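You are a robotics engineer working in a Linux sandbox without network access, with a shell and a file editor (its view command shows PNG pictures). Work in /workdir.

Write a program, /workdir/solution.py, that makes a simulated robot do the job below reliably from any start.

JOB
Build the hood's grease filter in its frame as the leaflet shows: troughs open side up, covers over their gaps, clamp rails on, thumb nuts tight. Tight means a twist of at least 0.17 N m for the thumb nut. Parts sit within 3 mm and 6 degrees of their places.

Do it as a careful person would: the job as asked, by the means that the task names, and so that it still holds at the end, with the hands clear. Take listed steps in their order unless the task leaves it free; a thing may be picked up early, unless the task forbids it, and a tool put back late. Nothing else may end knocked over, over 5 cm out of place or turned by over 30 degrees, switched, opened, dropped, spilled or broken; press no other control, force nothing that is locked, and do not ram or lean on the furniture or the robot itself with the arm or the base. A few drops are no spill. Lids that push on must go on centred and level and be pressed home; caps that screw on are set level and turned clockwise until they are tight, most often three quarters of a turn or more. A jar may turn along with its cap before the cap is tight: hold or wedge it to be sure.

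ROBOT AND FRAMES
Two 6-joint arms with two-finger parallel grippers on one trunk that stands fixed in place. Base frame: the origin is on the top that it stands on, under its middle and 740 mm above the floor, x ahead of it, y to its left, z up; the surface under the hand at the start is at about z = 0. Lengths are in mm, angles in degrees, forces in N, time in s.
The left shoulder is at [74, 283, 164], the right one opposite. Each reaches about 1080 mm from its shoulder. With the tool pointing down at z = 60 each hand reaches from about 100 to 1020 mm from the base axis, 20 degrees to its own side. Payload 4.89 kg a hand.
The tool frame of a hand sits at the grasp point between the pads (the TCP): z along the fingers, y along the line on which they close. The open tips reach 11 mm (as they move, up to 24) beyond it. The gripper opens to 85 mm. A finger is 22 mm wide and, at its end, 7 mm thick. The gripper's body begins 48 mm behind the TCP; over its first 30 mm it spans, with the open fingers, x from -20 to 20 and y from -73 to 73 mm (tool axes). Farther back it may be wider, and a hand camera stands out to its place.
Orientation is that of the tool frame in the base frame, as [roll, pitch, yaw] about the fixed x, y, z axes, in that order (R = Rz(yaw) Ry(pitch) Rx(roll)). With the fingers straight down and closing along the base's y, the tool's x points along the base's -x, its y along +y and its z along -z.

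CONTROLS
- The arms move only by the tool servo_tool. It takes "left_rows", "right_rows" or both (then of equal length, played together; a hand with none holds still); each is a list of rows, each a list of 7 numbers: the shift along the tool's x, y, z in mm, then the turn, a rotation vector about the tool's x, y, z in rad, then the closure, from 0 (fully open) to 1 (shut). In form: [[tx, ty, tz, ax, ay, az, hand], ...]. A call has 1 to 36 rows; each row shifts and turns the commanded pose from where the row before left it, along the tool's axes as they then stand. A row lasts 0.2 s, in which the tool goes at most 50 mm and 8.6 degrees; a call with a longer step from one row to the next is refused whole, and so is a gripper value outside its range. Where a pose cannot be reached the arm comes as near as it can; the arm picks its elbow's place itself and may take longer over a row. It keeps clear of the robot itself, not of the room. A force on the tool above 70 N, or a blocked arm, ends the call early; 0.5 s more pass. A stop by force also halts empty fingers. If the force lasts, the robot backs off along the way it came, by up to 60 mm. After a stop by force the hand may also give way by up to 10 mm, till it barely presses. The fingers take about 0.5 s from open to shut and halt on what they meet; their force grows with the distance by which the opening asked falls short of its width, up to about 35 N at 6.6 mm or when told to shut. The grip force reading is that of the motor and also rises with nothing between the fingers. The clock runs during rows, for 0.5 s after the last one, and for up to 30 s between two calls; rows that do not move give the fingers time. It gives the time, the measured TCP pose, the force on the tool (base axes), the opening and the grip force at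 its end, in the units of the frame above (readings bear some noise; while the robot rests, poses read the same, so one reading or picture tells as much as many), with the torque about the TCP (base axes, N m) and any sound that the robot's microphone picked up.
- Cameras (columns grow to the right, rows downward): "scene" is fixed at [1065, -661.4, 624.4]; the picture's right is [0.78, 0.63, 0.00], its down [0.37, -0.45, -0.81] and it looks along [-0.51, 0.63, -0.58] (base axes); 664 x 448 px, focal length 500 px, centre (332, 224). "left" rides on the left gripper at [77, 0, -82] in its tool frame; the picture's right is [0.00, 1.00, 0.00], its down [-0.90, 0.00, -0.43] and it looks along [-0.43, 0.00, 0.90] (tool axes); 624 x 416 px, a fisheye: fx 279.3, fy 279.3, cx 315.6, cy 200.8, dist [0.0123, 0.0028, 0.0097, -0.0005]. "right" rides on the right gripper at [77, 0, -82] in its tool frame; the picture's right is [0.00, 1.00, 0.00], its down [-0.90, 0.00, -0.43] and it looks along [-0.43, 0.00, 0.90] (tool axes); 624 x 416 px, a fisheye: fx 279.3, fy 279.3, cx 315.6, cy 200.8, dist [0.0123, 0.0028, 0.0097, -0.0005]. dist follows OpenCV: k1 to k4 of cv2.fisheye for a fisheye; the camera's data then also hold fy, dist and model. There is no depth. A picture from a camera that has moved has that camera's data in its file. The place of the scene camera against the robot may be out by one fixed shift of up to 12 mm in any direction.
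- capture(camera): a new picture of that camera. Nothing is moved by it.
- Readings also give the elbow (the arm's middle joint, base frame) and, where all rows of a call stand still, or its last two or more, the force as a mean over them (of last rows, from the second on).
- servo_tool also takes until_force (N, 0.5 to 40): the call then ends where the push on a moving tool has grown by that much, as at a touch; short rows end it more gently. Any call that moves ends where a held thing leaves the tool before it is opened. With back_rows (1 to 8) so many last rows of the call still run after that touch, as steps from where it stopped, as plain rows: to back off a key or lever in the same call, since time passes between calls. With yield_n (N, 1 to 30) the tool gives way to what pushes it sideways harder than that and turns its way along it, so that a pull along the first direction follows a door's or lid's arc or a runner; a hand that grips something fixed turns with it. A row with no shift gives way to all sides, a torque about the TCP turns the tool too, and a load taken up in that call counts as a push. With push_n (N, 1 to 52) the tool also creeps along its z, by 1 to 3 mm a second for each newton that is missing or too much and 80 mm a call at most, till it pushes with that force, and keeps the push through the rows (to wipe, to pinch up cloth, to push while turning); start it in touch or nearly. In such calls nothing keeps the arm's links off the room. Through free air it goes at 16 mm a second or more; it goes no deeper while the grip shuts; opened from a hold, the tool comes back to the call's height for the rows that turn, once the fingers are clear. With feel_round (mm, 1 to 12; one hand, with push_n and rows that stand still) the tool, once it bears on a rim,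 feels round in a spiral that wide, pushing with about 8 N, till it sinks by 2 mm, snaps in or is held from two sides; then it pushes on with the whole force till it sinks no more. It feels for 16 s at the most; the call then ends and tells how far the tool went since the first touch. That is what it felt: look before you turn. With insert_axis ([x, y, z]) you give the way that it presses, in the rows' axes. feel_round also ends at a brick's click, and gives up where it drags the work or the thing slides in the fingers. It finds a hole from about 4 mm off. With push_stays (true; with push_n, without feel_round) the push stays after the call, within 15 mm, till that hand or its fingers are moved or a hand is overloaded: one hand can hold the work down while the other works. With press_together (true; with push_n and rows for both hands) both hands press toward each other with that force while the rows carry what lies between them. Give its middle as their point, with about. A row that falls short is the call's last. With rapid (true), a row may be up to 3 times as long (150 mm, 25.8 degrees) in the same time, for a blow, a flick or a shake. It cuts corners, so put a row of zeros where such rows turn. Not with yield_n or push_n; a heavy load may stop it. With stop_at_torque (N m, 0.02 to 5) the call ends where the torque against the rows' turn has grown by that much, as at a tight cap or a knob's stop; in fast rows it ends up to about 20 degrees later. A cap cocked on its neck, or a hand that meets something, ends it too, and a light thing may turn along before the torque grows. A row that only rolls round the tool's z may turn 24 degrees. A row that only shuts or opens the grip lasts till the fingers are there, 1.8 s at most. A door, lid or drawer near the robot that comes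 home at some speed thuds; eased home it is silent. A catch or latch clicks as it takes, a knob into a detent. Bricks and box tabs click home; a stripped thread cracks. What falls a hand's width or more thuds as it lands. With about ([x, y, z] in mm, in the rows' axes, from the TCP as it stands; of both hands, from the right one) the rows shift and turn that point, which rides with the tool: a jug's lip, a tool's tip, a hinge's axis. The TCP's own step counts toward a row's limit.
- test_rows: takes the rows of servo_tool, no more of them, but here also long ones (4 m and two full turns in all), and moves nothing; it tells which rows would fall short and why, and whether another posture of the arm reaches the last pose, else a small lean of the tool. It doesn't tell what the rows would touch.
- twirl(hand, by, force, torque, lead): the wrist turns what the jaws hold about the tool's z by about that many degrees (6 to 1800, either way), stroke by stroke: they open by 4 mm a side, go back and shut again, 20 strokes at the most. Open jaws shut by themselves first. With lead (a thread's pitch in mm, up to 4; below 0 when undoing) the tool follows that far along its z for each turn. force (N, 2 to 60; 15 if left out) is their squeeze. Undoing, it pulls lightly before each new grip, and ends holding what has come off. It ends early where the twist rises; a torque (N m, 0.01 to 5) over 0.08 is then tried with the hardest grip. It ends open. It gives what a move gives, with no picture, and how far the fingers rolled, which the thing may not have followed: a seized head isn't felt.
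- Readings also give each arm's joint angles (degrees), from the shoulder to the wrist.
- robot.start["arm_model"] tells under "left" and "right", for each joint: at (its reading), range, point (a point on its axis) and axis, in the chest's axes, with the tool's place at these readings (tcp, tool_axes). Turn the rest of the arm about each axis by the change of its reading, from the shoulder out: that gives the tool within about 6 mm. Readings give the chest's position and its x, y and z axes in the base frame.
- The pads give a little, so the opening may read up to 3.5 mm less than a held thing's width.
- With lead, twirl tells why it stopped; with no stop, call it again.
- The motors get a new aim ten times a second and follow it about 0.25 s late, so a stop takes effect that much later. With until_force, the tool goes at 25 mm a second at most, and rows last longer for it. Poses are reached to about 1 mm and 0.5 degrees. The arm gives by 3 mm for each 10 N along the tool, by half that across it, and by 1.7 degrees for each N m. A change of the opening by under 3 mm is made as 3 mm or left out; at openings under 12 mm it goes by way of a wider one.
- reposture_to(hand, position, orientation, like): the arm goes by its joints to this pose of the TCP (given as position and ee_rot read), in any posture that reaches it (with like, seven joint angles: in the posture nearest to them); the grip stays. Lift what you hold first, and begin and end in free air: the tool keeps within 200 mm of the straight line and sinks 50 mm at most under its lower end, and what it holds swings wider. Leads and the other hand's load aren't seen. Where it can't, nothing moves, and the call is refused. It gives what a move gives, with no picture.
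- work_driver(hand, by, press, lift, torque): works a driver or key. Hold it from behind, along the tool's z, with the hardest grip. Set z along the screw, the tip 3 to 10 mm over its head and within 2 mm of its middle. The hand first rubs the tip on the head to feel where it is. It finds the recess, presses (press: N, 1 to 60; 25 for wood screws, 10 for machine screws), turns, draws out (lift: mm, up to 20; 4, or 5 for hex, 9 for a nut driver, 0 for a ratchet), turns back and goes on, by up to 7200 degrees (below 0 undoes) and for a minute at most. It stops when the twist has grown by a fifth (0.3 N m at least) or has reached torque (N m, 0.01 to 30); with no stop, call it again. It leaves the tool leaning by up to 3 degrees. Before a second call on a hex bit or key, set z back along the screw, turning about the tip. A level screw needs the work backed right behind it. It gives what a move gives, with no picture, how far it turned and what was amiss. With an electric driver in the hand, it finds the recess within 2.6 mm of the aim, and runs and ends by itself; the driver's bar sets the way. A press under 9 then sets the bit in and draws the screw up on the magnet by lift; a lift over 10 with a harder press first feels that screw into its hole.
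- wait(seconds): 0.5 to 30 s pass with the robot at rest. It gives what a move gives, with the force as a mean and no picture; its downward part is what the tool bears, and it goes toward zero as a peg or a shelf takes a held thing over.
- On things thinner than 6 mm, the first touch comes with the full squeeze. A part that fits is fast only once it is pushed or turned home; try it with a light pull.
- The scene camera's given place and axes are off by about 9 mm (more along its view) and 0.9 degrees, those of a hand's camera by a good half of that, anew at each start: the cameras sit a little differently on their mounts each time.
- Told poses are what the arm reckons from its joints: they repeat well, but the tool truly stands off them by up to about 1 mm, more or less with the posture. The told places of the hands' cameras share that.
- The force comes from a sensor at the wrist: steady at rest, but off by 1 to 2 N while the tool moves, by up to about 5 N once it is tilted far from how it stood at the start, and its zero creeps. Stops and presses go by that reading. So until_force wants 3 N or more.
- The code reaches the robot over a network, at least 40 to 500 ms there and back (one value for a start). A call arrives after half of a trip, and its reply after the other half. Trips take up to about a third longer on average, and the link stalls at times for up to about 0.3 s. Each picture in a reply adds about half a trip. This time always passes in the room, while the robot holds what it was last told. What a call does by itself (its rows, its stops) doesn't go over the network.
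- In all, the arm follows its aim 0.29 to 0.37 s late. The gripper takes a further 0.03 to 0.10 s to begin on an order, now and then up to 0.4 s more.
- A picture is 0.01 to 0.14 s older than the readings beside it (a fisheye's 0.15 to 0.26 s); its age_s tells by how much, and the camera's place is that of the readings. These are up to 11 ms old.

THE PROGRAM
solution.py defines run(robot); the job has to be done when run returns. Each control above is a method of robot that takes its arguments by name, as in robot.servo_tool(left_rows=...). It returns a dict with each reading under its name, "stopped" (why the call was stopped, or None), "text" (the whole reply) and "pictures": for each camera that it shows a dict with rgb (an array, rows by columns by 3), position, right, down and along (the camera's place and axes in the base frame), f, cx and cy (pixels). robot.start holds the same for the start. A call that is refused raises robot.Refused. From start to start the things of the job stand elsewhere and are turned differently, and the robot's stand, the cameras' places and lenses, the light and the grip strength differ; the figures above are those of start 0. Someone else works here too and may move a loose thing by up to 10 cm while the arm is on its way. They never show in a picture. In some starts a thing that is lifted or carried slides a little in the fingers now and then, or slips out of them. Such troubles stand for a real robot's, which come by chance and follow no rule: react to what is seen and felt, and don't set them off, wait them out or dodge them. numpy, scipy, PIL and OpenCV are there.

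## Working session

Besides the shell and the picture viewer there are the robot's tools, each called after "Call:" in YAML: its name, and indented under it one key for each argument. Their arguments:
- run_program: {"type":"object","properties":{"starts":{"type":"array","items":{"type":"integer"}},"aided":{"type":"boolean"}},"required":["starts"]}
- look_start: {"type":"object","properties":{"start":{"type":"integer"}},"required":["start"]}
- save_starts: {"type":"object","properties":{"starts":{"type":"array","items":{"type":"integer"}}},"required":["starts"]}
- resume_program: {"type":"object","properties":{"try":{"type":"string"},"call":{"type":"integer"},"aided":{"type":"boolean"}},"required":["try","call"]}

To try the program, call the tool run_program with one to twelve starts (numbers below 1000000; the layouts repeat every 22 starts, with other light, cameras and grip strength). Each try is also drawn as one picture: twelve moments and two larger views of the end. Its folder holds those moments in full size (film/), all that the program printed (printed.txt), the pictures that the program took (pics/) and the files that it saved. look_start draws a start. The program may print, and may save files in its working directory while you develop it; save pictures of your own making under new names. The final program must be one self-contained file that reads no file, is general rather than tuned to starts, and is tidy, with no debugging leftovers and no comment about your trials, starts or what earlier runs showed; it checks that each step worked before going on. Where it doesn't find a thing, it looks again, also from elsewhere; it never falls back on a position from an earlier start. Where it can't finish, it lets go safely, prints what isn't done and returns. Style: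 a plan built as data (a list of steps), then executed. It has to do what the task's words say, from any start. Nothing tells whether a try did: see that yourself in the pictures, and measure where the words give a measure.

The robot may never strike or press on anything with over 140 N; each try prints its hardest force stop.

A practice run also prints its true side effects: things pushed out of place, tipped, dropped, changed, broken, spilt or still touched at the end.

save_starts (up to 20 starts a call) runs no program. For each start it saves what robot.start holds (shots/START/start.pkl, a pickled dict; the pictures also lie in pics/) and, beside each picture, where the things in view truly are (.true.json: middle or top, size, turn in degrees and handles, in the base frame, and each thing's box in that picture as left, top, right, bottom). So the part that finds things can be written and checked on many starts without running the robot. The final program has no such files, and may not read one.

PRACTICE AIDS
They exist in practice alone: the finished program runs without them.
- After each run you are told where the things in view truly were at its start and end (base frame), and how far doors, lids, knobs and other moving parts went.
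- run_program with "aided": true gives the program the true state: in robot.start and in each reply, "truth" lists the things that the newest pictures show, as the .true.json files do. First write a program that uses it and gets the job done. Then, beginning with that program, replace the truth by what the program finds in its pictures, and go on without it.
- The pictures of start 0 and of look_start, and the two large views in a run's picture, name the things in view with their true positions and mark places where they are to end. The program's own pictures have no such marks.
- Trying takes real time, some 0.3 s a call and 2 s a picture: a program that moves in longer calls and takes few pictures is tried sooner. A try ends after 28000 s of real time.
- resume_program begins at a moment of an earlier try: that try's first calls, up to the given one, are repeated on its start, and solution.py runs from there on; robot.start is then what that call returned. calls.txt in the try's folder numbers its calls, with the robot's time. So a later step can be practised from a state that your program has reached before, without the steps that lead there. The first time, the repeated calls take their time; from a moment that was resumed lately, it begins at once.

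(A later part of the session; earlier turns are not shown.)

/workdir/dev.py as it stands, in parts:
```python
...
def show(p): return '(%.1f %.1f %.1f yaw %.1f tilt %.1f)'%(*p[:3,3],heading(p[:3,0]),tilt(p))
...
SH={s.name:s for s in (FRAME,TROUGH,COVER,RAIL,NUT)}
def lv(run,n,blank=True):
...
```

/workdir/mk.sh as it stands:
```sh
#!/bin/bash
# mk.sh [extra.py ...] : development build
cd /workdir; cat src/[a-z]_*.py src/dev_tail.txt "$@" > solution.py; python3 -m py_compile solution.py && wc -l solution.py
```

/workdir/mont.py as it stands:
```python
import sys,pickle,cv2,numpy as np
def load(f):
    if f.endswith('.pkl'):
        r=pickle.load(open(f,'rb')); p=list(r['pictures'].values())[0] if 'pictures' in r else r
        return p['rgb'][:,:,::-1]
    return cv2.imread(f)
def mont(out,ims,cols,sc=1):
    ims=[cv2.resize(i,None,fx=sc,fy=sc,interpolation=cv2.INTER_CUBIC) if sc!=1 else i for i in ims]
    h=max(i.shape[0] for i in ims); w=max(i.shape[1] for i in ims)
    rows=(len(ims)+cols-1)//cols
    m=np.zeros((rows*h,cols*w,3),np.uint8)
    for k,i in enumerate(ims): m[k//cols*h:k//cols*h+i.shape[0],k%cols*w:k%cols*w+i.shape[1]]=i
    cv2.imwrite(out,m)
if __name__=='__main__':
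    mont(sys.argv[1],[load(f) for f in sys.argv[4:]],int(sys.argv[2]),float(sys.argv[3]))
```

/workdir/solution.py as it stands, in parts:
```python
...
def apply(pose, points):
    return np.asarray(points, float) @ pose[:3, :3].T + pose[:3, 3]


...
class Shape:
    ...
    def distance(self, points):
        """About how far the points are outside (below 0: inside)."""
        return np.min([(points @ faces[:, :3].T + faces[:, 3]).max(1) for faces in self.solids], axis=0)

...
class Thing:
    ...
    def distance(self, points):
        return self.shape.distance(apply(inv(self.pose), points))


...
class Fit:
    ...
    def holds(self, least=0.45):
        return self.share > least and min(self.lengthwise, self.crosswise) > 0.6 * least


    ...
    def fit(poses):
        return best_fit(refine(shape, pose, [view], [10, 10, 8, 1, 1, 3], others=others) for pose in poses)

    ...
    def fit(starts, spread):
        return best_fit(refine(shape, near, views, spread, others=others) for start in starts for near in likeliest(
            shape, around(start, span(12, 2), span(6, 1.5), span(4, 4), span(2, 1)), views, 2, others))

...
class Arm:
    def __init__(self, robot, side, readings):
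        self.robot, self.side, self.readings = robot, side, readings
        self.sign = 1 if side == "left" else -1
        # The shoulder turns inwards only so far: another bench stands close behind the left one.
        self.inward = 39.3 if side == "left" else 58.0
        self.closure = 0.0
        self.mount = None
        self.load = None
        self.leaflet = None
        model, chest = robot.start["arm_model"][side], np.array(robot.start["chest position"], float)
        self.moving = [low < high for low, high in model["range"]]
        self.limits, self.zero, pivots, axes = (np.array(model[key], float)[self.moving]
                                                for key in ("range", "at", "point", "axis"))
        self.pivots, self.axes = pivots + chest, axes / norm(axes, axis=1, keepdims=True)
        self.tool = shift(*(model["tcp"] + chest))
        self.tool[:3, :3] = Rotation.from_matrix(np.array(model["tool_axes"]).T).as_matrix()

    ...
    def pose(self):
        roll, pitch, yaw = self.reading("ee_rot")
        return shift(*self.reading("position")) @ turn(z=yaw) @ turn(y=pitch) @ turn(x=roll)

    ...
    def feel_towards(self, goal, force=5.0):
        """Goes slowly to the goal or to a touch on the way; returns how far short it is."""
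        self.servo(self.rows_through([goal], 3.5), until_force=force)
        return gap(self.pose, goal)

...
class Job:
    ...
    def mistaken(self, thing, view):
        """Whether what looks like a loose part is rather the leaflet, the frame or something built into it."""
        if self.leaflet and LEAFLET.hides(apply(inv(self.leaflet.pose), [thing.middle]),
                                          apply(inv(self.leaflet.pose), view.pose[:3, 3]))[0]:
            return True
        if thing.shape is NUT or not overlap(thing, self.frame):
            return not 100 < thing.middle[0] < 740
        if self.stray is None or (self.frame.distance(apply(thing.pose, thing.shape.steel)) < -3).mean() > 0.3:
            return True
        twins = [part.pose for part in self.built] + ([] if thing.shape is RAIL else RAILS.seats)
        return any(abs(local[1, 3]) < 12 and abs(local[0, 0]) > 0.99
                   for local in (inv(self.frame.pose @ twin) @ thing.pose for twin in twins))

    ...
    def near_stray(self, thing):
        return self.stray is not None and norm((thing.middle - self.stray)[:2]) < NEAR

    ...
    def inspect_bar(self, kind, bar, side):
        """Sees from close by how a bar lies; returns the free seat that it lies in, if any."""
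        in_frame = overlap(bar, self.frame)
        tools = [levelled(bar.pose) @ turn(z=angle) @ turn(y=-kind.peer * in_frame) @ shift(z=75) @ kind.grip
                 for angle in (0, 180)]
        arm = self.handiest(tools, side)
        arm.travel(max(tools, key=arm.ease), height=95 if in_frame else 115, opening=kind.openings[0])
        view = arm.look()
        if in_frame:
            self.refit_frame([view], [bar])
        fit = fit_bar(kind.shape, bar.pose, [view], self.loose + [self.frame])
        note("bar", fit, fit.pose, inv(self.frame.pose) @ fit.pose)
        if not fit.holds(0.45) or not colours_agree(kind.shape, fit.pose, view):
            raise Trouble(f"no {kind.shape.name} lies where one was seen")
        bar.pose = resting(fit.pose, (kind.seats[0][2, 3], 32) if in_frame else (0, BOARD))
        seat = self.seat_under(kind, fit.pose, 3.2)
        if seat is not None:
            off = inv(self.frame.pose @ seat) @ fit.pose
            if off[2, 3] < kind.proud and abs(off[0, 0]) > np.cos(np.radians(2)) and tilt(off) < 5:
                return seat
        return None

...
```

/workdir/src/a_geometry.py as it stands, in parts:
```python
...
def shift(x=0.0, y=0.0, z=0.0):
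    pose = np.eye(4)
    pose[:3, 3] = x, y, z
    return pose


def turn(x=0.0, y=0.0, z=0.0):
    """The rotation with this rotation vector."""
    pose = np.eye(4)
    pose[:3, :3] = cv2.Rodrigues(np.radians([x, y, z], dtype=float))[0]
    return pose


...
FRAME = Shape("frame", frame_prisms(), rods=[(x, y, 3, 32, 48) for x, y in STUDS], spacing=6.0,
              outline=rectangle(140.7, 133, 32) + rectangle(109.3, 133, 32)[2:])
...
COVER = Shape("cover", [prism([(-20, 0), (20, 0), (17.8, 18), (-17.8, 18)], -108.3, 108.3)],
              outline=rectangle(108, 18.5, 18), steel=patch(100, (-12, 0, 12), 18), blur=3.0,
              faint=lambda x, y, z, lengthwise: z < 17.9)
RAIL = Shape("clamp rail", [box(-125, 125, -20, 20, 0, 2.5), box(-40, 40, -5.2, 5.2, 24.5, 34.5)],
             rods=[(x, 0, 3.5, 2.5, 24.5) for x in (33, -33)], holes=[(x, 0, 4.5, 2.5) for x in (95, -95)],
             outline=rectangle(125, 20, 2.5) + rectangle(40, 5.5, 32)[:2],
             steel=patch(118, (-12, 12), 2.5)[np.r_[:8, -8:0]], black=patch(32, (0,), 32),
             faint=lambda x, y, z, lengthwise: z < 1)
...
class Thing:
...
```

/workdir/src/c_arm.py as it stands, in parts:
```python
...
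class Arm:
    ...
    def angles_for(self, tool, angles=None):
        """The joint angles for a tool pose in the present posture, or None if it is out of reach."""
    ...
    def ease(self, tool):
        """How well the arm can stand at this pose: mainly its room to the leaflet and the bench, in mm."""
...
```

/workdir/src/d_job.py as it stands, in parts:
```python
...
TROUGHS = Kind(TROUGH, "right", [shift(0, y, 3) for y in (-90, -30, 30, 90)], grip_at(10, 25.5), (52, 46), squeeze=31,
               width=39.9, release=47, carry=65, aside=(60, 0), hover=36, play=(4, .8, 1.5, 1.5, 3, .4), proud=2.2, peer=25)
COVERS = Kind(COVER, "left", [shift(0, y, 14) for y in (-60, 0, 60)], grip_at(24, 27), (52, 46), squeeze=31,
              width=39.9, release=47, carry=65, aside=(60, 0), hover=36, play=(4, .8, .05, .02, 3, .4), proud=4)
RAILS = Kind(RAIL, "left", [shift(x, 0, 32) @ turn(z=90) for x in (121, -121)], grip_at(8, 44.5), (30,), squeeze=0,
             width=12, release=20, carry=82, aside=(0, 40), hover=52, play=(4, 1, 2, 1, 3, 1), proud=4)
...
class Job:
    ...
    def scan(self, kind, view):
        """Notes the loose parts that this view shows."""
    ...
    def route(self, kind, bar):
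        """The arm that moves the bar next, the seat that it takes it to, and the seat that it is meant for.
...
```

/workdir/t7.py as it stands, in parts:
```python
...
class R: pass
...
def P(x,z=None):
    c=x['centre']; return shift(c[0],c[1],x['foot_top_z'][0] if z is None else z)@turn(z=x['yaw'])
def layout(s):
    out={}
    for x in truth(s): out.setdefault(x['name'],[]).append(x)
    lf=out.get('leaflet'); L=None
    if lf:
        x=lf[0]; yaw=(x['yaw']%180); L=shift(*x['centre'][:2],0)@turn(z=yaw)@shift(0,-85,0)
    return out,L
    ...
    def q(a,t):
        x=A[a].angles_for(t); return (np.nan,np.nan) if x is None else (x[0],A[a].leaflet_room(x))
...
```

```bash
cd /workdir && cat > t17.py <<'EOF'
from t7 import *
def note(*a): pass
import dev; dev.note=note
for s in range(22):
    out,L=layout(s); F=P(out['filter frame'][0],0)
    j=Job(r); j.frame=Thing(FRAME,F)
    for a in j.arms.values(): a.leaflet=L
    t=time.time(); txt='L%d'%s
    bar=Thing(RAIL,P(out['clamp rail'][0],8))
    for _ in range(2):
        side,seat,goal=j.route(RAILS,bar); txt+=' %s y%.0f x%.0f%s'%(side,(F@seat)[1,3],(F@seat)[0,3],'*' if seat is goal else '')
        bar.pose=F@seat
        if seat is goal: break
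    side,seat,goal=j.route(COVERS,Thing(COVER,P(out['baffle cover'][0],8))); txt+=' | cover %s %s'%(side,seat is goal)
    a=j.arms['left']
    txt+=' site q1 '+' '.join('%.1f'%min((lambda q: 99 if q is None else q[0])(a.angles_for(F@se@turn(z=an)@shift(80,0,50)@COVERS.grip)) for an in (0,180)) for se in COVERS.seats)
    a=j.arms['right']
    txt+=' | peer '+' '.join('/'.join('%.0f'%a.ease(F@se@turn(z=an)@turn(y=-25)@shift(z=75)@TROUGHS.grip) for an in (0,180)) for se in TROUGHS.seats)
    print(txt,'%.1fs'%(time.time()-t))
EOF
python3 t17.py
cat > t18.py <<'EOF'
from t7 import *
import dev
def note(*a): print('   ',a[0],*[('%s %s %.2f'%(x.shape.name,show(x.pose),x.sure) if isinstance(x,Thing) else '') for x in a[1:]])
dev.note=note
for run in sorted(glob.glob('runs/011_*')):
    for l in open(run+'/log.txt'):
        w=l.split()
        if len(w)>3 and w[3]=='scan':
            v=lv(os.path.basename(run),int(w[1][1:])); j=Job(r); j.frame=v.frame; j.built=[Thing(SH[n],p) for n,p in v.d['built']]
            nb=len(j.built); kind=TROUGHS if nb<4 else COVERS if nb<7 else RAILS if nb<9 else None
            if kind is None: continue
            j.stray=np.zeros(3)
            print(run,w[1],kind.shape.name,nb,v.d['tool'][:3,3]); j.scan(kind,v)
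EOF
python3 t18.py | cut -c1-420
```

```text
L0 left y137 x496* | cover left True site q1 17.3 19.8 22.9 | peer 23/24 23/24 23/24 23/24 0.1s
L1 left y129 x499 right y-113 x503* | cover left True site q1 18.4 20.6 23.3 | peer 23/24 23/24 23/24 23/24 0.2s
L2 left y131 x472 right y-111 x468* | cover left True site q1 19.3 21.5 24.2 | peer 23/24 23/24 23/24 23/24 0.2s
L3 left y-15 x571 right y7 x329* | cover left True site q1 24.4 29.5 34.1 | peer 25/22 25/22 25/22 25/22 0.2s
L4 left y128 x476 right y-114 x498* | cover left True site q1 18.8 21.6 25.0 | peer 23/24 23/24 23/24 23/24 0.2s
L5 left y226 x485* | cover left True site q1 8.7 10.0 11.6 | peer 23/8 23/24 23/24 23/24 0.2s
L6 right y18 x317* | cover left True site q1 32.2 27.5 22.2 | peer 22/25 22/25 22/25 22/25 0.1s
L7 left y133 x516* | cover left True site q1 17.3 19.5 22.3 | peer 23/24 23/24 23/24 23/24 0.1s
L8 left y217 x468* | cover left True site q1 10.3 11.5 13.2 | peer 23/24 23/24 23/24 23/23 0.2s
L9 left y132 x485 right y-110 x485* | cover left True site q1 18.6 20.8 23.5 | peer 23/24 23/24 23/24 23/24 0.1s
L10 left y137 x460 right y-105 x472* | cover left True site q1 18.7 21.3 24.6 | peer 23/24 23/24 23/24 23/24 0.1s
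L11 left y231 x495* | cover left True site q1 8.1 9.2 10.5 | peer 23/24 23/24 23/24 23/24 0.2s
L12 left y177 x508* | cover left True site q1 13.9 15.2 16.8 | peer 23/24 23/24 23/24 23/24 0.1s
L13 left y124 x484 right y-118 x476* | cover left True site q1 19.7 21.7 24.3 | peer 23/24 23/24 23/24 23/24 0.2s
L14 left y135 x493 right y-105 x459* | cover left True site q1 19.0 20.3 21.9 | peer 23/24 23/24 23/24 23/24 0.2s
L15 left y-75 x470* | cover left True site q1 19.7 17.4 15.6 | peer 24/23 24/23 24/23 24/23 0.1s
L16 left y20 x586 right y8 x344* | cover left True site q1 30.7 26.3 21.3 | peer 22/25 22/25 22/25 22/25 0.1s
L17 left y119 x477 right y-123 x461* | cover left True site q1 20.6 22.6 25.0 | peer 23/24 23/24 23/24 23/24 0.2s
L18 left y139 x448 right y-103 x464* | cover left True site q1 18.8 21.6 25.1 | peer 23/24 23/24 23/24 23/24 0.2s
L19 left y128 x460 right y-114 x438* | cover left True site q1 20.5 22.4 24.8 | peer 23/24 23/24 23/24 23/24 0.1s
L20 left y131 x476 right y-111 x492* | cover left True site q1 18.6 21.3 24.5 | peer 23/24 23/24 23/24 23/24 0.1s
L21 right y-153 x446* | cover left True site q1 24.0 26.3 29.1 | peer 23/24 23/24 23/24 23/24 0.1s
runs/011_start88 p7 trough 0 [ 509.5 -300.7  300.3]
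    scan trough (438.9 -295.5 7.9 yaw 90.2 tilt 0.3) 0.96 trough (504.2 -295.5 8.9 yaw 90.1 tilt 0.5) 0.91 trough (373.8 -295.7 8.9 yaw 90.2 tilt 0.3) 0.87 trough (570.6 -295.5 9.0 yaw 90.4 tilt 1.0) 0.84
runs/011_start88 p46 cover 4 [510.2 299.9 300.3]
    scan cover (371.1 321.0 8.7 yaw 91.6 tilt 0.0) 1.00 cover (436.6 322.7 8.7 yaw 91.5 tilt 0.0) 1.00 cover (501.9 324.4 8.6 yaw 91.5 tilt 0.1) 1.00 clamp rail (635.1 327.9 7.2 yaw 91.4 tilt 0.1) 0.88 cover (579.2 59.9 28.1 yaw 95.5 tilt 0.8) 0.84 clamp rail (568.8 326.2 7.8 yaw 91.5 tilt 0.2) 0.80 cover (440.2 59.9 7.5 yaw 95.3 tilt 0.1) 0.66 cover (544.1 62.7 29.8 yaw 82.9 tilt 10.1) 0.51
runs/011_start91 p7 trough 0 [ 509.5 -299.4  300.5]
    scan trough (439.0 -294.1 8.3 yaw 90.3 tilt 0.3) 0.92 trough (503.9 -293.9 9.6 yaw 90.3 tilt 0.3) 0.89 trough (373.6 -294.2 9.2 yaw 90.2 tilt 0.3) 0.88 trough (570.6 -293.8 10.0 yaw 90.2 tilt 1.2) 0.82 trough (532.9 -66.7 8.5 yaw 85.6 tilt 14.2) 0.47
runs/011_start91 p10 trough 0 [520.5  40.2 299.6]
    scan trough (543.1 30.3 9.6 yaw 84.8 tilt 11.0) 0.74 trough (532.6 -98.6 7.6 yaw 85.6 tilt 10.3) 0.54
runs/011_start91 p11 trough 0 [ 509.9 -299.3  299.2]
    scan trough (440.3 -293.9 9.2 yaw 90.3 tilt 0.2) 0.90 trough (373.7 -294.0 10.2 yaw 90.1 tilt 0.3) 0.89 trough (504.8 -293.9 9.9 yaw 90.1 tilt 0.7) 0.87 trough (571.0 -293.9 10.2 yaw 89.9 tilt 1.5) 0.80 trough (537.0 -66.8 27.8 yaw 83.9 tilt 12.4) 0.56 trough (471.3 -290.9 7.2 yaw 88.7 tilt 13.9) 0.42
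runs/011_start91 p20 trough 1 [520.8  40.1 298.5]
    scan trough (542.8 30.1 9.9 yaw 84.8 tilt 10.4) 0.70
runs/011_start91 p21 trough 1 [ 510.3 -299.8  299.1]
    scan trough (440.4 -294.1 8.1 yaw 90.3 tilt 0.4) 0.93 trough (373.9 -294.7 9.0 yaw 90.5 tilt 0.3) 0.92 trough (571.6 -294.0 8.6 yaw 90.0 tilt 6.8) 0.83 trough (529.1 -80.1 28.5 yaw 85.1 tilt 0.6) 0.61
runs/011_start91 p37 trough 2 [ 511.2 -299.3  300.3]
    scan trough (440.2 -293.8 8.5 yaw 90.3 tilt 0.1) 0.93 trough (373.9 -294.5 9.4 yaw 90.5 tilt 0.4) 0.90 trough (535.6 -78.0 27.6 yaw 84.8 tilt 16.9) 0.58 trough (407.6 -293.9 7.7 yaw 90.3 tilt 10.6) 0.43
runs/011_start91 p38 trough 2 [ 560.2 -299.5  299.8]
    scan trough (532.8 -71.5 6.6 yaw 94.9 tilt 11.7) 0.65
runs/011_start91 p39 trough 2 [ 450.  -299.6  299.6]
    scan trough (439.1 -293.4 9.5 yaw 90.4 tilt 0.6) 0.86 trough (372.0 -294.2 6.6 yaw 90.5 tilt 8.7) 0.82 trough (533.3 -78.6 29.4 yaw 85.4 tilt 10.2) 0.60
runs/011_start91 p40 trough 2 [ 478.5 -480.3  299.8]
    scan trough (373.6 -295.0 8.8 yaw 90.3 tilt 0.4) 0.82 trough (438.9 -294.5 8.7 yaw 90.1 tilt 0.5) 0.82
runs/011_start91 p41 trough 2 [520.7  40.8 298.9]
    scan trough (529.4 -63.5 26.4 yaw 85.1 tilt 12.4) 0.66
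runs/011_start91 p44 trough 2 [521.6  39.3 299.4]
    scan trough (539.1 -60.9 4.7 yaw 85.2 tilt 0.6) 0.71
runs/011_start91 p45 trough 2 [ 508.3 -300.1  300.6]
    scan trough (440.8 -296.1 8.1 yaw 90.7 tilt 0.2) 0.94 trough (374.4 -297.1 8.9 yaw 90.9 tilt 0.3) 0.90 trough (534.5 -80.0 27.4 yaw 85.1 tilt 17.2) 0.61 trough (360.2 -58.8 29.7 yaw 85.0 tilt 14.0) 0.55 trough (408.7 -298.8 9.4 yaw 90.8 tilt 10.8) 0.48
runs/011_start91 p46 trough 2 [ 560.6 -300.   300.2]
    scan trough (542.9 -57.5 6.6 yaw 84.5 tilt 15.4) 0.53
runs/011_start91 p47 trough 2 [ 449.9 -299.4  300.1]
    scan trough (372.9 -294.2 8.3 yaw 90.4 tilt 0.7) 0.85 trough (440.2 -293.9 7.7 yaw 90.4 tilt 9.6) 0.82 trough (525.8 -78.7 28.6 yaw 85.1 tilt 11.2) 0.60 trough (406.9 -292.5 6.7 yaw 88.0 tilt 0.1) 0.37
runs/011_start91 p48 trough 2 [ 480.2 -480.1  299.5]
    scan trough (373.7 -294.9 9.0 yaw 90.4 tilt 0.4) 0.82 trough (441.6 -293.7 7.5 yaw 89.5 tilt 0.3) 0.78
runs/011_start91 p49 trough 2 [519.1  39.5 299.8]
    scan trough (528.9 -62.1 26.5 yaw 85.0 tilt 12.7) 0.67
runs/011_start91 p52 trough 2 [519.9  39.3 299.7]
    scan trough (528.7 -62.5 26.4 yaw 85.1 tilt 12.5) 0.67 trough (562.4 262.6 30.1 yaw 91.2 tilt 10.3) 0.66
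runs/011_start91 p53 trough 2 [ 509.8 -299.3  300.8]
    scan trough (440.2 -294.3 8.1 yaw 90.3 tilt 0.4) 0.92 trough (373.9 -294.7 9.3 yaw 90.5 tilt 0.3) 0.91 trough (535.5 -78.3 27.6 yaw 84.8 tilt 17.5) 0.56
runs/011_start91 p54 trough 2 [ 560.4 -299.7  300.4]
    scan trough (538.5 -62.7 26.3 yaw 85.1 tilt 16.7) 0.61
runs/011_start91 p55 trough 2 [ 449.8 -300.6  299.3]
    scan trough (439.5 -293.3 9.8 yaw 90.4 tilt 0.6) 0.84 trough (373.7 -293.9 8.8 yaw 90.7 tilt 0.5) 0.81 trough (528.5 -78.8 28.1 yaw 85.7 tilt 0.4) 0.66
runs/011_start91 p56 trough 2 [ 480.2 -480.1  299.7]
    scan trough (441.0 -293.1 6.5 yaw 90.2 tilt 0.6) 0.87 trough (373.9 -294.7 9.0 yaw 90.4 tilt 0.4) 0.81
runs/011_start91 p57 trough 2 [518.3  40.6 298.9]
    scan trough (535.4 -57.6 8.6 yaw 84.8 tilt 10.4) 0.69
runs/011_start91 p60 trough 2 [520.2  40.4 300.1]
    scan trough (542.2 29.5 9.4 yaw 84.7 tilt 10.9) 0.70
runs/011_start91 p61 trough 2 [ 509.2 -300.2  298.9]
    scan trough (373.9 -294.7 9.2 yaw 90.5 tilt 0.3) 0.92 trough (440.4 -294.1 8.0 yaw 90.3 tilt 0.4) 0.90 trough (540.5 -74.1 7.0 yaw 85.5 tilt 12.9) 0.56
runs/011_start91 p62 trough 2 [ 559.9 -300.2  300.7]
    scan trough (538.1 -65.5 27.5 yaw 85.3 tilt 16.8) 0.54
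runs/011_start91 p63 trough 2 [ 450.2 -300.8  299.6]
    scan trough (438.7 -293.3 9.7 yaw 90.5 tilt 0.5) 0.86 trough (373.0 -294.0 8.8 yaw 90.6 tilt 0.5) 0.80 trough (525.7 -78.0 28.5 yaw 85.1 tilt 10.8) 0.63 trough (406.4 -291.5 6.6 yaw 88.1 tilt 0.1) 0.44
runs/011_start91 p64 trough 2 [ 480.4 -479.8  299.6]
    scan trough (371.8 -294.5 7.0 yaw 90.3 tilt 0.5) 0.85 trough (438.7 -294.6 8.8 yaw 90.0 tilt 0.5) 0.81
runs/011_start91 p65 trough 2 [518.9  40.7 300.9]
    scan trough (542.8 29.1 9.5 yaw 84.9 tilt 10.7) 0.72 trough (462.7 101.2 31.2 yaw 174.7 tilt 0.1) 0.65
runs/011_start91 p67 trough 2 [519.8  39.6 299.4]
    scan trough (538.7 -61.0 4.7 yaw 85.0 tilt 0.5) 0.71
runs/011_start91 p68 trough 2 [ 510.9 -300.5  299.1]
    scan trough (440.1 -294.1 8.1 yaw 90.3 tilt 0.0) 0.96 trough (373.8 -294.6 9.3 yaw 90.5 tilt 0.4) 0.90 trough (533.3 -73.1 6.0 yaw 84.9 tilt 14.4) 0.55
runs/011_start91 p69 trough 2 [ 559.9 -299.6  299.8]
    scan trough (538.4 -62.7 26.7 yaw 85.2 tilt 16.7) 0.54
runs/011_start91 p70 trough 2 [ 449.9 -300.2  300.1]
    scan trough (438.9 -293.4 9.8 yaw 90.4 tilt 0.5) 0.83 trough (372.8 -294.0 8.5 yaw 90.5 tilt 0.6) 0.82 trough (527.9 -79.2 28.2 yaw 86.2 tilt 0.4) 0.70
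runs/011_start91 p71 trough 2 [ 480.7 -480.1  299.3]
    scan trough (440.9 -293.2 6.6 yaw 90.2 tilt 0.6) 0.87 trough (373.8 -294.7 9.1 yaw 90.4 tilt 0.4) 0.81
runs/011_start91 p72 trough 2 [520.1  39.9 297.4]
    scan trough (528.9 -62.1 26.7 yaw 85.2 tilt 12.3) 0.71
runs/011_start91 p75 trough 2 [520.1  40.3 299.6]
    scan trough (528.7 -61.7 26.8 yaw 85.1 tilt 12.8) 0.72
runs/011_start91 p76 trough 2 [ 509.6 -299.1  299.9]
    scan trough (440.2 -294.4 8.1 yaw 90.2 tilt 0.2) 0.98 trough (374.0 -294.8 9.2 yaw 90.5 tilt 0.3) 0.90 trough (535.1 -80.6 28.7 yaw 85.3 tilt 0.9) 0.64
runs/011_start91 p77 trough 2 [ 560.7 -300.3  300.9]
    scan trough (538.9 -62.4 26.7 yaw 85.1 tilt 17.0) 0.56
runs/011_start91 p78 trough 2 [ 449.4 -300.   299.8]
    scan trough (443.0 -293.5 9.4 yaw 91.0 tilt 10.6) 0.82 trough (373.0 -293.9 8.7 yaw 90.5 tilt 0.6) 0.82 trough (532.3 -69.5 11.2 yaw 85.8 tilt 10.0) 0.66
runs/011_start91 p79 trough 2 [ 479.7 -480.2  298.6]
    scan trough (440.9 -293.4 6.4 yaw 90.3 tilt 0.5) 0.88 trough (372.2 -294.0 6.8 yaw 90.4 tilt 0.3) 0.87
runs/011_start91 p80 trough 2 [521.3  40.5 298.4]
    scan trough (529.0 -61.5 26.6 yaw 85.2 tilt 12.8) 0.69
runs/011_start91 p83 trough 2 [520.   40.5 299.9]
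    scan trough (529.2 -62.6 26.2 yaw 85.0 tilt 12.6) 0.63
runs/011_start91 p84 trough 2 [ 509.2 -300.3  301.5]
    scan trough (440.3 -294.1 8.5 yaw 90.2 tilt 0.1) 0.94 trough (373.9 -294.6 9.4 yaw 90.5 tilt 0.2) 0.91 trough (535.8 -78.8 27.9 yaw 84.8 tilt 16.6) 0.57
runs/011_start91 p85 trough 2 [ 560.2 -299.5  300.7]
    scan trough (538.4 -63.6 26.7 yaw 85.1 tilt 16.9) 0.62
runs/011_start91 p86 trough 2 [ 449.8 -300.   299.8]
    scan trough (371.9 -294.1 6.8 yaw 90.5 tilt 9.2) 0.86 trough (438.8 -293.5 9.7 yaw 90.4 tilt 0.6) 0.84 trough (527.1 -59.1 28.8 yaw 84.8 tilt 11.6) 0.71 trough (406.9 -290.9 6.4 yaw 87.9 tilt 14.4) 0.38
runs/011_start91 p87 trough 2 [ 480.4 -479.9  299. ]
    scan trough (371.8 -293.2 7.7 yaw 90.4 tilt 0.6) 0.84 trough (439.2 -293.2 9.0 yaw 90.8 tilt 0.3) 0.83
runs/011_start91 p88 trough 2 [520.5  40.2 302. ]
    scan trough (543.0 30.0 9.2 yaw 84.9 tilt 10.1) 0.67 trough (353.6 -42.9 7.7 yaw 75.3 tilt 11.0) 0.59
runs/011_start94 p7 trough 0 [ 510.4 -300.4  300.8]
    scan trough (435.2 -317.9 8.4 yaw 94.2 tilt 0.3) 0.95 trough (500.3 -312.8 9.6 yaw 94.3 tilt 0.3) 0.92 trough (363.5 -421.7 9.0 yaw 84.9 tilt 0.2) 0.91 trough (566.7 -307.7 9.4 yaw 94.4 tilt 1.0) 0.87 trough (351.1 -106.9 27.9 yaw 91.3 tilt 10.8) 0.61 trough (528.4 -89.9 6.3 yaw 89.6 tilt 11.1) 0.51
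runs/011_start94 p47 cover 4 [510.  300.1 300. ]
    scan cover (371.8 314.3 8.8 yaw 90.0 tilt 0.0) 1.00 cover (437.3 314.3 8.8 yaw 90.0 tilt 0.2) 1.00 cover (502.7 314.2 8.4 yaw 89.8 tilt 0.1) 1.00 cover (433.4 121.3 6.7 yaw 179.6 tilt 1.3) 0.94 cover (436.5 71.5 21.0 yaw 178.6 tilt 6.5) 0.87 clamp rail (569.9 314.1 7.7 yaw 89.9 tilt 0.2) 0.84 clamp rail (657.1 271.1 7.3 yaw 73.7 tilt 0.3) 0.82 cover (436.4 94.3 21.7 yaw -0.3 tilt 1.2) 0.77
runs/011_start94 p50 cover 4 [520.5  41.1 300.5]
    scan clamp rail (656.8 271.7 7.6 yaw 73.8 tilt 0.2) 0.85 cover (459.3 -54.8 33.4 yaw 0.1 tilt 15.0) 0.77 cover (564.1 259.9 8.2 yaw 90.3 tilt 0.2) 0.72 cover (470.1 76.4 8.1 yaw -0.4 tilt 9.8) 0.69 cover (438.4 -102.8 6.9 yaw 177.3 tilt 9.6) 0.69 cover (491.9 -133.0 11.1 yaw -0.1 tilt 7.5) 0.61 cover (547.4 56.8 28.0 yaw 78.9 tilt 11.0) 0.49
runs/011_start94 p52 cover 4 [520.5  41.2 302.4]
    scan clamp rail (657.1 272.2 7.3 yaw 73.7 tilt 0.2) 0.84 cover (470.1 79.9 8.2 yaw -0.4 tilt 0.1) 0.71 cover (564.0 260.4 8.2 yaw 90.5 tilt 0.2) 0.71 cover (469.8 28.0 8.4 yaw -0.2 tilt 12.3) 0.62 cover (492.1 -132.9 11.9 yaw -0.2 tilt 6.7) 0.55
runs/011_start94 p53 cover 4 [519.6  39.7 300.2]
    scan clamp rail (657.0 271.9 7.4 yaw 73.7 tilt 0.2) 0.85 cover (564.0 260.0 8.7 yaw 90.3 tilt 0.2) 0.72 cover (466.7 75.2 16.1 yaw -0.5 tilt 11.1) 0.69 cover (493.4 -142.0 11.3 yaw 0.3 tilt 12.8) 0.49
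runs/011_start94 p56 cover 4 [520.3  39.1 299.7]
    scan clamp rail (656.7 271.7 7.4 yaw 73.7 tilt 0.1) 0.82 cover (563.7 260.0 8.1 yaw 90.4 tilt 0.2) 0.73 cover (470.1 79.4 8.4 yaw -0.6 tilt 0.0) 0.70 cover (469.7 27.1 8.1 yaw -0.5 tilt 12.9) 0.62 cover (459.9 -55.3 34.6 yaw 2.3 tilt 10.1) 0.61 cover (492.0 -133.8 10.7 yaw -0.6 tilt 7.2) 0.56
runs/011_start94 p57 cover 4 [510.7 300.1 299.6]
    scan cover (371.9 314.2 8.9 yaw 90.0 tilt 0.0) 1.00 cover (437.4 314.1 9.0 yaw 89.8 tilt 0.1) 1.00 cover (502.9 314.1 8.5 yaw 89.9 tilt 0.1) 1.00 cover (440.3 121.1 6.8 yaw 179.7 tilt 1.4) 0.94 cover (432.9 60.5 7.7 yaw 0.4 tilt 15.3) 0.88 clamp rail (656.9 271.3 7.5 yaw 73.9 tilt 0.3) 0.81 clamp rail (570.0 314.0 7.6 yaw 89.9 tilt 0.1) 0.80 cover (436.6 93.8 21.1 yaw -0.2 tilt 1.3) 0.77
runs/011_start94 p60 cover 4 [520.1  40.5 300.7]
    scan clamp rail (656.8 271.9 7.5 yaw 73.8 tilt 0.2) 0.85 cover (442.2 -105.3 -4.6 yaw 179.3 tilt 6.5) 0.78 cover (470.0 78.9 8.6 yaw -0.6 tilt 0.2) 0.75 cover (459.4 -54.5 34.1 yaw 0.2 tilt 15.0) 0.73 cover (563.8 260.3 8.3 yaw 90.4 tilt 0.1) 0.66 cover (491.9 -133.8 11.1 yaw -0.4 tilt 6.7) 0.56
runs/011_start94 p61 cover 4 [520.1  40.7 299.5]
    scan clamp rail (657.1 271.9 7.4 yaw 73.7 tilt 0.2) 0.84 cover (459.4 -54.7 33.2 yaw 0.1 tilt 15.2) 0.75 cover (563.8 259.9 8.6 yaw 90.3 tilt 0.2) 0.70 cover (460.0 77.7 35.4 yaw 177.2 tilt 8.6) 0.65 cover (492.8 -137.3 9.4 yaw -0.4 tilt 0.3) 0.53
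runs/011_start97 p7 trough 0 [ 509.4 -299.9  299.6]
    scan trough (443.1 -314.2 7.8 yaw 87.3 tilt 0.2) 0.98 trough (508.6 -317.3 8.8 yaw 87.3 tilt 0.6) 0.91 trough (377.8 -311.1 9.1 yaw 87.2 tilt 0.1) 0.90 trough (574.8 -320.2 8.8 yaw 87.5 tilt 1.1) 0.87
runs/011_start97 p31 trough 2 [520.1  41.  299.4]
    scan trough (454.1 -66.6 29.3 yaw -0.3 tilt 10.5) 0.73 trough (455.6 41.9 28.7 yaw 88.3 tilt 0.1) 0.65 trough (489.2 35.3 6.9 yaw 84.6 tilt 0.0) 0.64
runs/011_start97 p34 trough 2 [519.8  40.3 299.8]
    scan trough (454.0 -67.3 29.2 yaw 179.6 tilt 10.5) 0.75 trough (484.8 35.0 6.5 yaw 88.4 tilt 17.5) 0.72 trough (456.6 41.2 28.5 yaw 89.2 tilt 0.4) 0.65 trough (540.2 15.7 31.6 yaw 84.2 tilt 11.2) 0.58
runs/011_start97 p35 trough 2 [ 509.8 -299.9  298.8]
    scan trough (376.8 -310.0 8.9 yaw 87.3 tilt 0.2) 0.90
runs/011_start97 p46 trough 2 [519.5  40.1 299.8]
    scan trough (484.4 -1.8 7.0 yaw 90.8 tilt 17.6) 0.78 trough (453.9 -66.6 29.0 yaw -0.5 tilt 11.0) 0.75 trough (548.0 15.2 28.4 yaw 87.4 tilt 9.1) 0.64 trough (461.8 37.4 8.0 yaw 82.1 tilt 0.0) 0.49
runs/011_start97 p47 trough 2 [ 510.5 -300.9  300.1]
    scan trough (377.0 -312.5 9.0 yaw 86.7 tilt 0.2) 0.91
runs/011_start97 p48 trough 2 [ 560.  -298.9  299.9]
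    scan
runs/011_start97 p49 trough 2 [ 450.3 -300.7  300.2]
    scan trough (376.1 -311.6 8.0 yaw 86.9 tilt 0.4) 0.89 trough (230.8 -69.0 8.7 yaw 101.5 tilt 0.2) 0.59
runs/011_start97 p50 trough 2 [ 479.7 -480.2  300. ]
    scan trough (376.9 -313.0 8.6 yaw 86.7 tilt 0.4) 0.84
runs/011_start97 p51 trough 2 [520.1  40.3 299.3]
    scan trough (483.1 -1.8 7.7 yaw 89.9 tilt 19.7) 0.79 trough (443.1 -76.5 4.3 yaw -0.4 tilt 0.6) 0.76 trough (549.2 16.6 31.5 yaw 89.3 tilt 0.1) 0.63
runs/011_start97 p54 trough 2 [520.8  39.7 299.9]
    scan trough (536.3 16.4 31.9 yaw 89.5 tilt 13.0) 0.75 trough (443.3 -77.2 4.5 yaw -0.3 tilt 0.6) 0.75 trough (490.4 34.8 6.8 yaw 86.6 tilt 0.1) 0.74
runs/011_start97 p55 trough 2 [ 508.5 -300.5  300.3]
    scan trough (377.4 -312.7 8.8 yaw 86.8 tilt 0.2) 0.88
runs/011_start97 p56 trough 2 [ 559.6 -299.7  300.6]
    scan
runs/011_start97 p57 trough 2 [ 450.6 -299.9  300.4]
    scan trough (375.9 -312.0 7.9 yaw 86.8 tilt 0.5) 0.86 trough (240.9 -82.7 31.0 yaw 100.7 tilt 0.4) 0.55
runs/011_start97 p58 trough 2 [ 479.1 -480.4  299. ]
    scan trough (377.3 -313.5 8.6 yaw 86.7 tilt 0.4) 0.83
runs/011_start97 p59 trough 2 [521.1  41.  300.2]
    scan trough (453.8 -66.3 28.9 yaw -0.5 tilt 11.1) 0.74 trough (547.6 16.3 31.4 yaw 88.8 tilt 0.1) 0.68 trough (484.0 35.7 6.3 yaw 87.0 tilt 14.7) 0.66 trough (596.5 13.8 32.2 yaw 89.6 tilt 0.9) 0.63
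runs/011_start97 p61 trough 2 [520.2  39.7 299.9]
    scan trough (543.0 -2.9 8.6 yaw 89.8 tilt 10.7) 0.78 trough (443.1 -76.6 4.8 yaw 179.5 tilt 0.5) 0.75 trough (490.2 35.3 6.7 yaw 86.7 tilt 0.0) 0.74
runs/011_start97 p62 trough 2 [ 508.9 -300.8  300.8]
    scan trough (377.1 -312.7 8.9 yaw 86.8 tilt 0.2) 0.89
runs/011_start97 p63 trough 2 [ 559.8 -299.3  300.4]
    scan
runs/011_start97 p64 trough 2 [ 450.2 -300.   300.2]
    scan trough (376.1 -312.1 8.3 yaw 86.8 tilt 0.4) 0.90 trough (232.5 -69.6 8.4 yaw 100.2 tilt 0.2) 0.59
runs/011_start97 p65 trough 2 [ 479.6 -480.1  299.9]
    scan trough (375.4 -311.8 6.6 yaw 86.7 tilt 0.3) 0.88
runs/011_start97 p66 trough 2 [522.   39.8 298.3]
    scan trough (542.8 -3.1 9.9 yaw 89.6 tilt 11.0) 0.80 trough (454.0 -66.8 29.0 yaw -0.4 tilt 10.8) 0.75 trough (483.3 35.8 6.3 yaw 88.6 tilt 16.9) 0.75
runs/011_start97 p69 trough 2 [519.8  40.3 299.9]
    scan trough (453.8 -66.7 29.4 yaw 179.6 tilt 10.6) 0.75 trough (488.8 35.2 6.2 yaw 87.9 tilt 0.5) 0.74 trough (548.9 16.2 31.5 yaw 89.3 tilt 0.3) 0.63 trough (467.4 35.6 7.3 yaw 76.3 tilt 11.4) 0.56
runs/011_start97 p70 trough 2 [ 510.2 -299.1  300.3]
    scan trough (377.1 -312.5 9.0 yaw 86.8 tilt 0.2) 0.91
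runs/011_start97 p71 trough 2 [ 560.8 -300.2  300. ]
    scan
runs/011_start97 p72 trough 2 [ 449.5 -299.   300.2]
    scan trough (375.4 -311.9 8.2 yaw 86.7 tilt 9.0) 0.92 trough (243.0 -84.0 32.2 yaw 100.5 tilt 6.4) 0.55
runs/011_start97 p73 trough 2 [ 478.9 -481.3  299.6]
    scan trough (377.0 -312.6 8.5 yaw 86.7 tilt 0.4) 0.83
runs/011_start97 p74 trough 2 [519.3  40.9 297.5]
    scan trough (489.1 35.1 6.7 yaw 87.8 tilt 0.5) 0.75 trough (456.1 -74.2 8.1 yaw -0.3 tilt 8.4) 0.72 trough (547.9 14.7 28.8 yaw 87.3 tilt 10.0) 0.63
```

```bash
cd /workdir && python3 - <<'EOF'
def sub(f,a,b):
    s=open(f).read(); assert s.count(a)==1,(f,s.count(a),a); open(f,'w').write(s.replace(a,b))
A,B,C,D=[f'src/{x}.py' for x in ('a_geometry','b_vision','c_arm','d_job')]
sub(D,'''        if self.stray is None or (self.frame.distance(apply(thing.pose, thing.shape.steel)) < -3).mean() > 0.3:''',
'''        if not self.near_stray(thing) or (self.frame.distance(apply(thing.pose, thing.shape.points)) < -4).mean() > 0.1:''')
sub(D,'if not fit.holds(0.45) or not colours_agree','if not fit.holds(0.55 if in_frame else 0.45) or not colours_agree')
sub(D,'tries=7','tries=10')
sub(C,'else 58.0','else 56.0')
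EOF
cat > x_catch.py <<'EOF'
_set_in = Job.set_in
_DONE = set()
def _catch(self, arm, kind, seat, rest):
    global RETRIES
    if kind is TROUGHS and len(self.built) == 1 and not _DONE:
        _DONE.add(1); keep = RETRIES
        d = 2.6 if int(self.frame.pose[1, 3] // 10) % 2 else -2.6
        RETRIES = [(d, 0)]; note("INJECT", d)
        try: _set_in(self, arm, kind, seat, rest)
        except Trouble as t:
            if "does not go" not in str(t): raise
            arm.feel_towards(shift(z=-13) @ arm.pose)
        finally: RETRIES = keep
    else: _set_in(self, arm, kind, seat, rest)
Job.set_in = _catch
EOF
./mk.sh x_catch.py; python3 -m pyflakes solution.py 2>&1 | head
```

```text
1555 solution.py
python3.13: No module named pyflakes
```

```bash
cd /workdir && cat > chk.py <<'EOF'
import ast,builtins,sys,re
src=open('solution.py').read(); t=ast.parse(src)
defined=set(dir(builtins)); used={}
for n in ast.walk(t):
    if isinstance(n,(ast.FunctionDef,ast.ClassDef)): defined.add(n.name)
    elif isinstance(n,ast.arg): defined.add(n.arg)
    elif isinstance(n,ast.Name):
        if isinstance(n.ctx,ast.Store): defined.add(n.id)
        else: used[n.id]=n.lineno
    elif isinstance(n,ast.alias): defined.add(n.asname or n.name)
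    elif isinstance(n,ast.ExceptHandler) and n.name: defined.add(n.name)
print('undefined',{k:v for k,v in used.items() if k not in defined})
attrs={n.attr for n in ast.walk(t) if isinstance(n,ast.Attribute) and isinstance(n.value,ast.Name) and n.value.id in('self','arm','kind','view','job') and isinstance(n.ctx,ast.Load)}
stored={n.attr for n in ast.walk(t) if isinstance(n,ast.Attribute) and isinstance(n.ctx,ast.Store)}
print('attrs',attrs-stored-defined)
print('unused',[n.name for n in ast.walk(t) if isinstance(n,ast.FunctionDef) and len(re.findall(r'\b'+n.name+r'\b',src))<2])
print('long',[i+1 for i,l in enumerate(src.split('\n')) if len(l)>125][:30])
EOF
python3 chk.py
```

```text
undefined {}
attrs set()
unused ['curve', '__getattr__']
long [1480, 1488, 1489, 1506, 1512, 1525, 1527]
```

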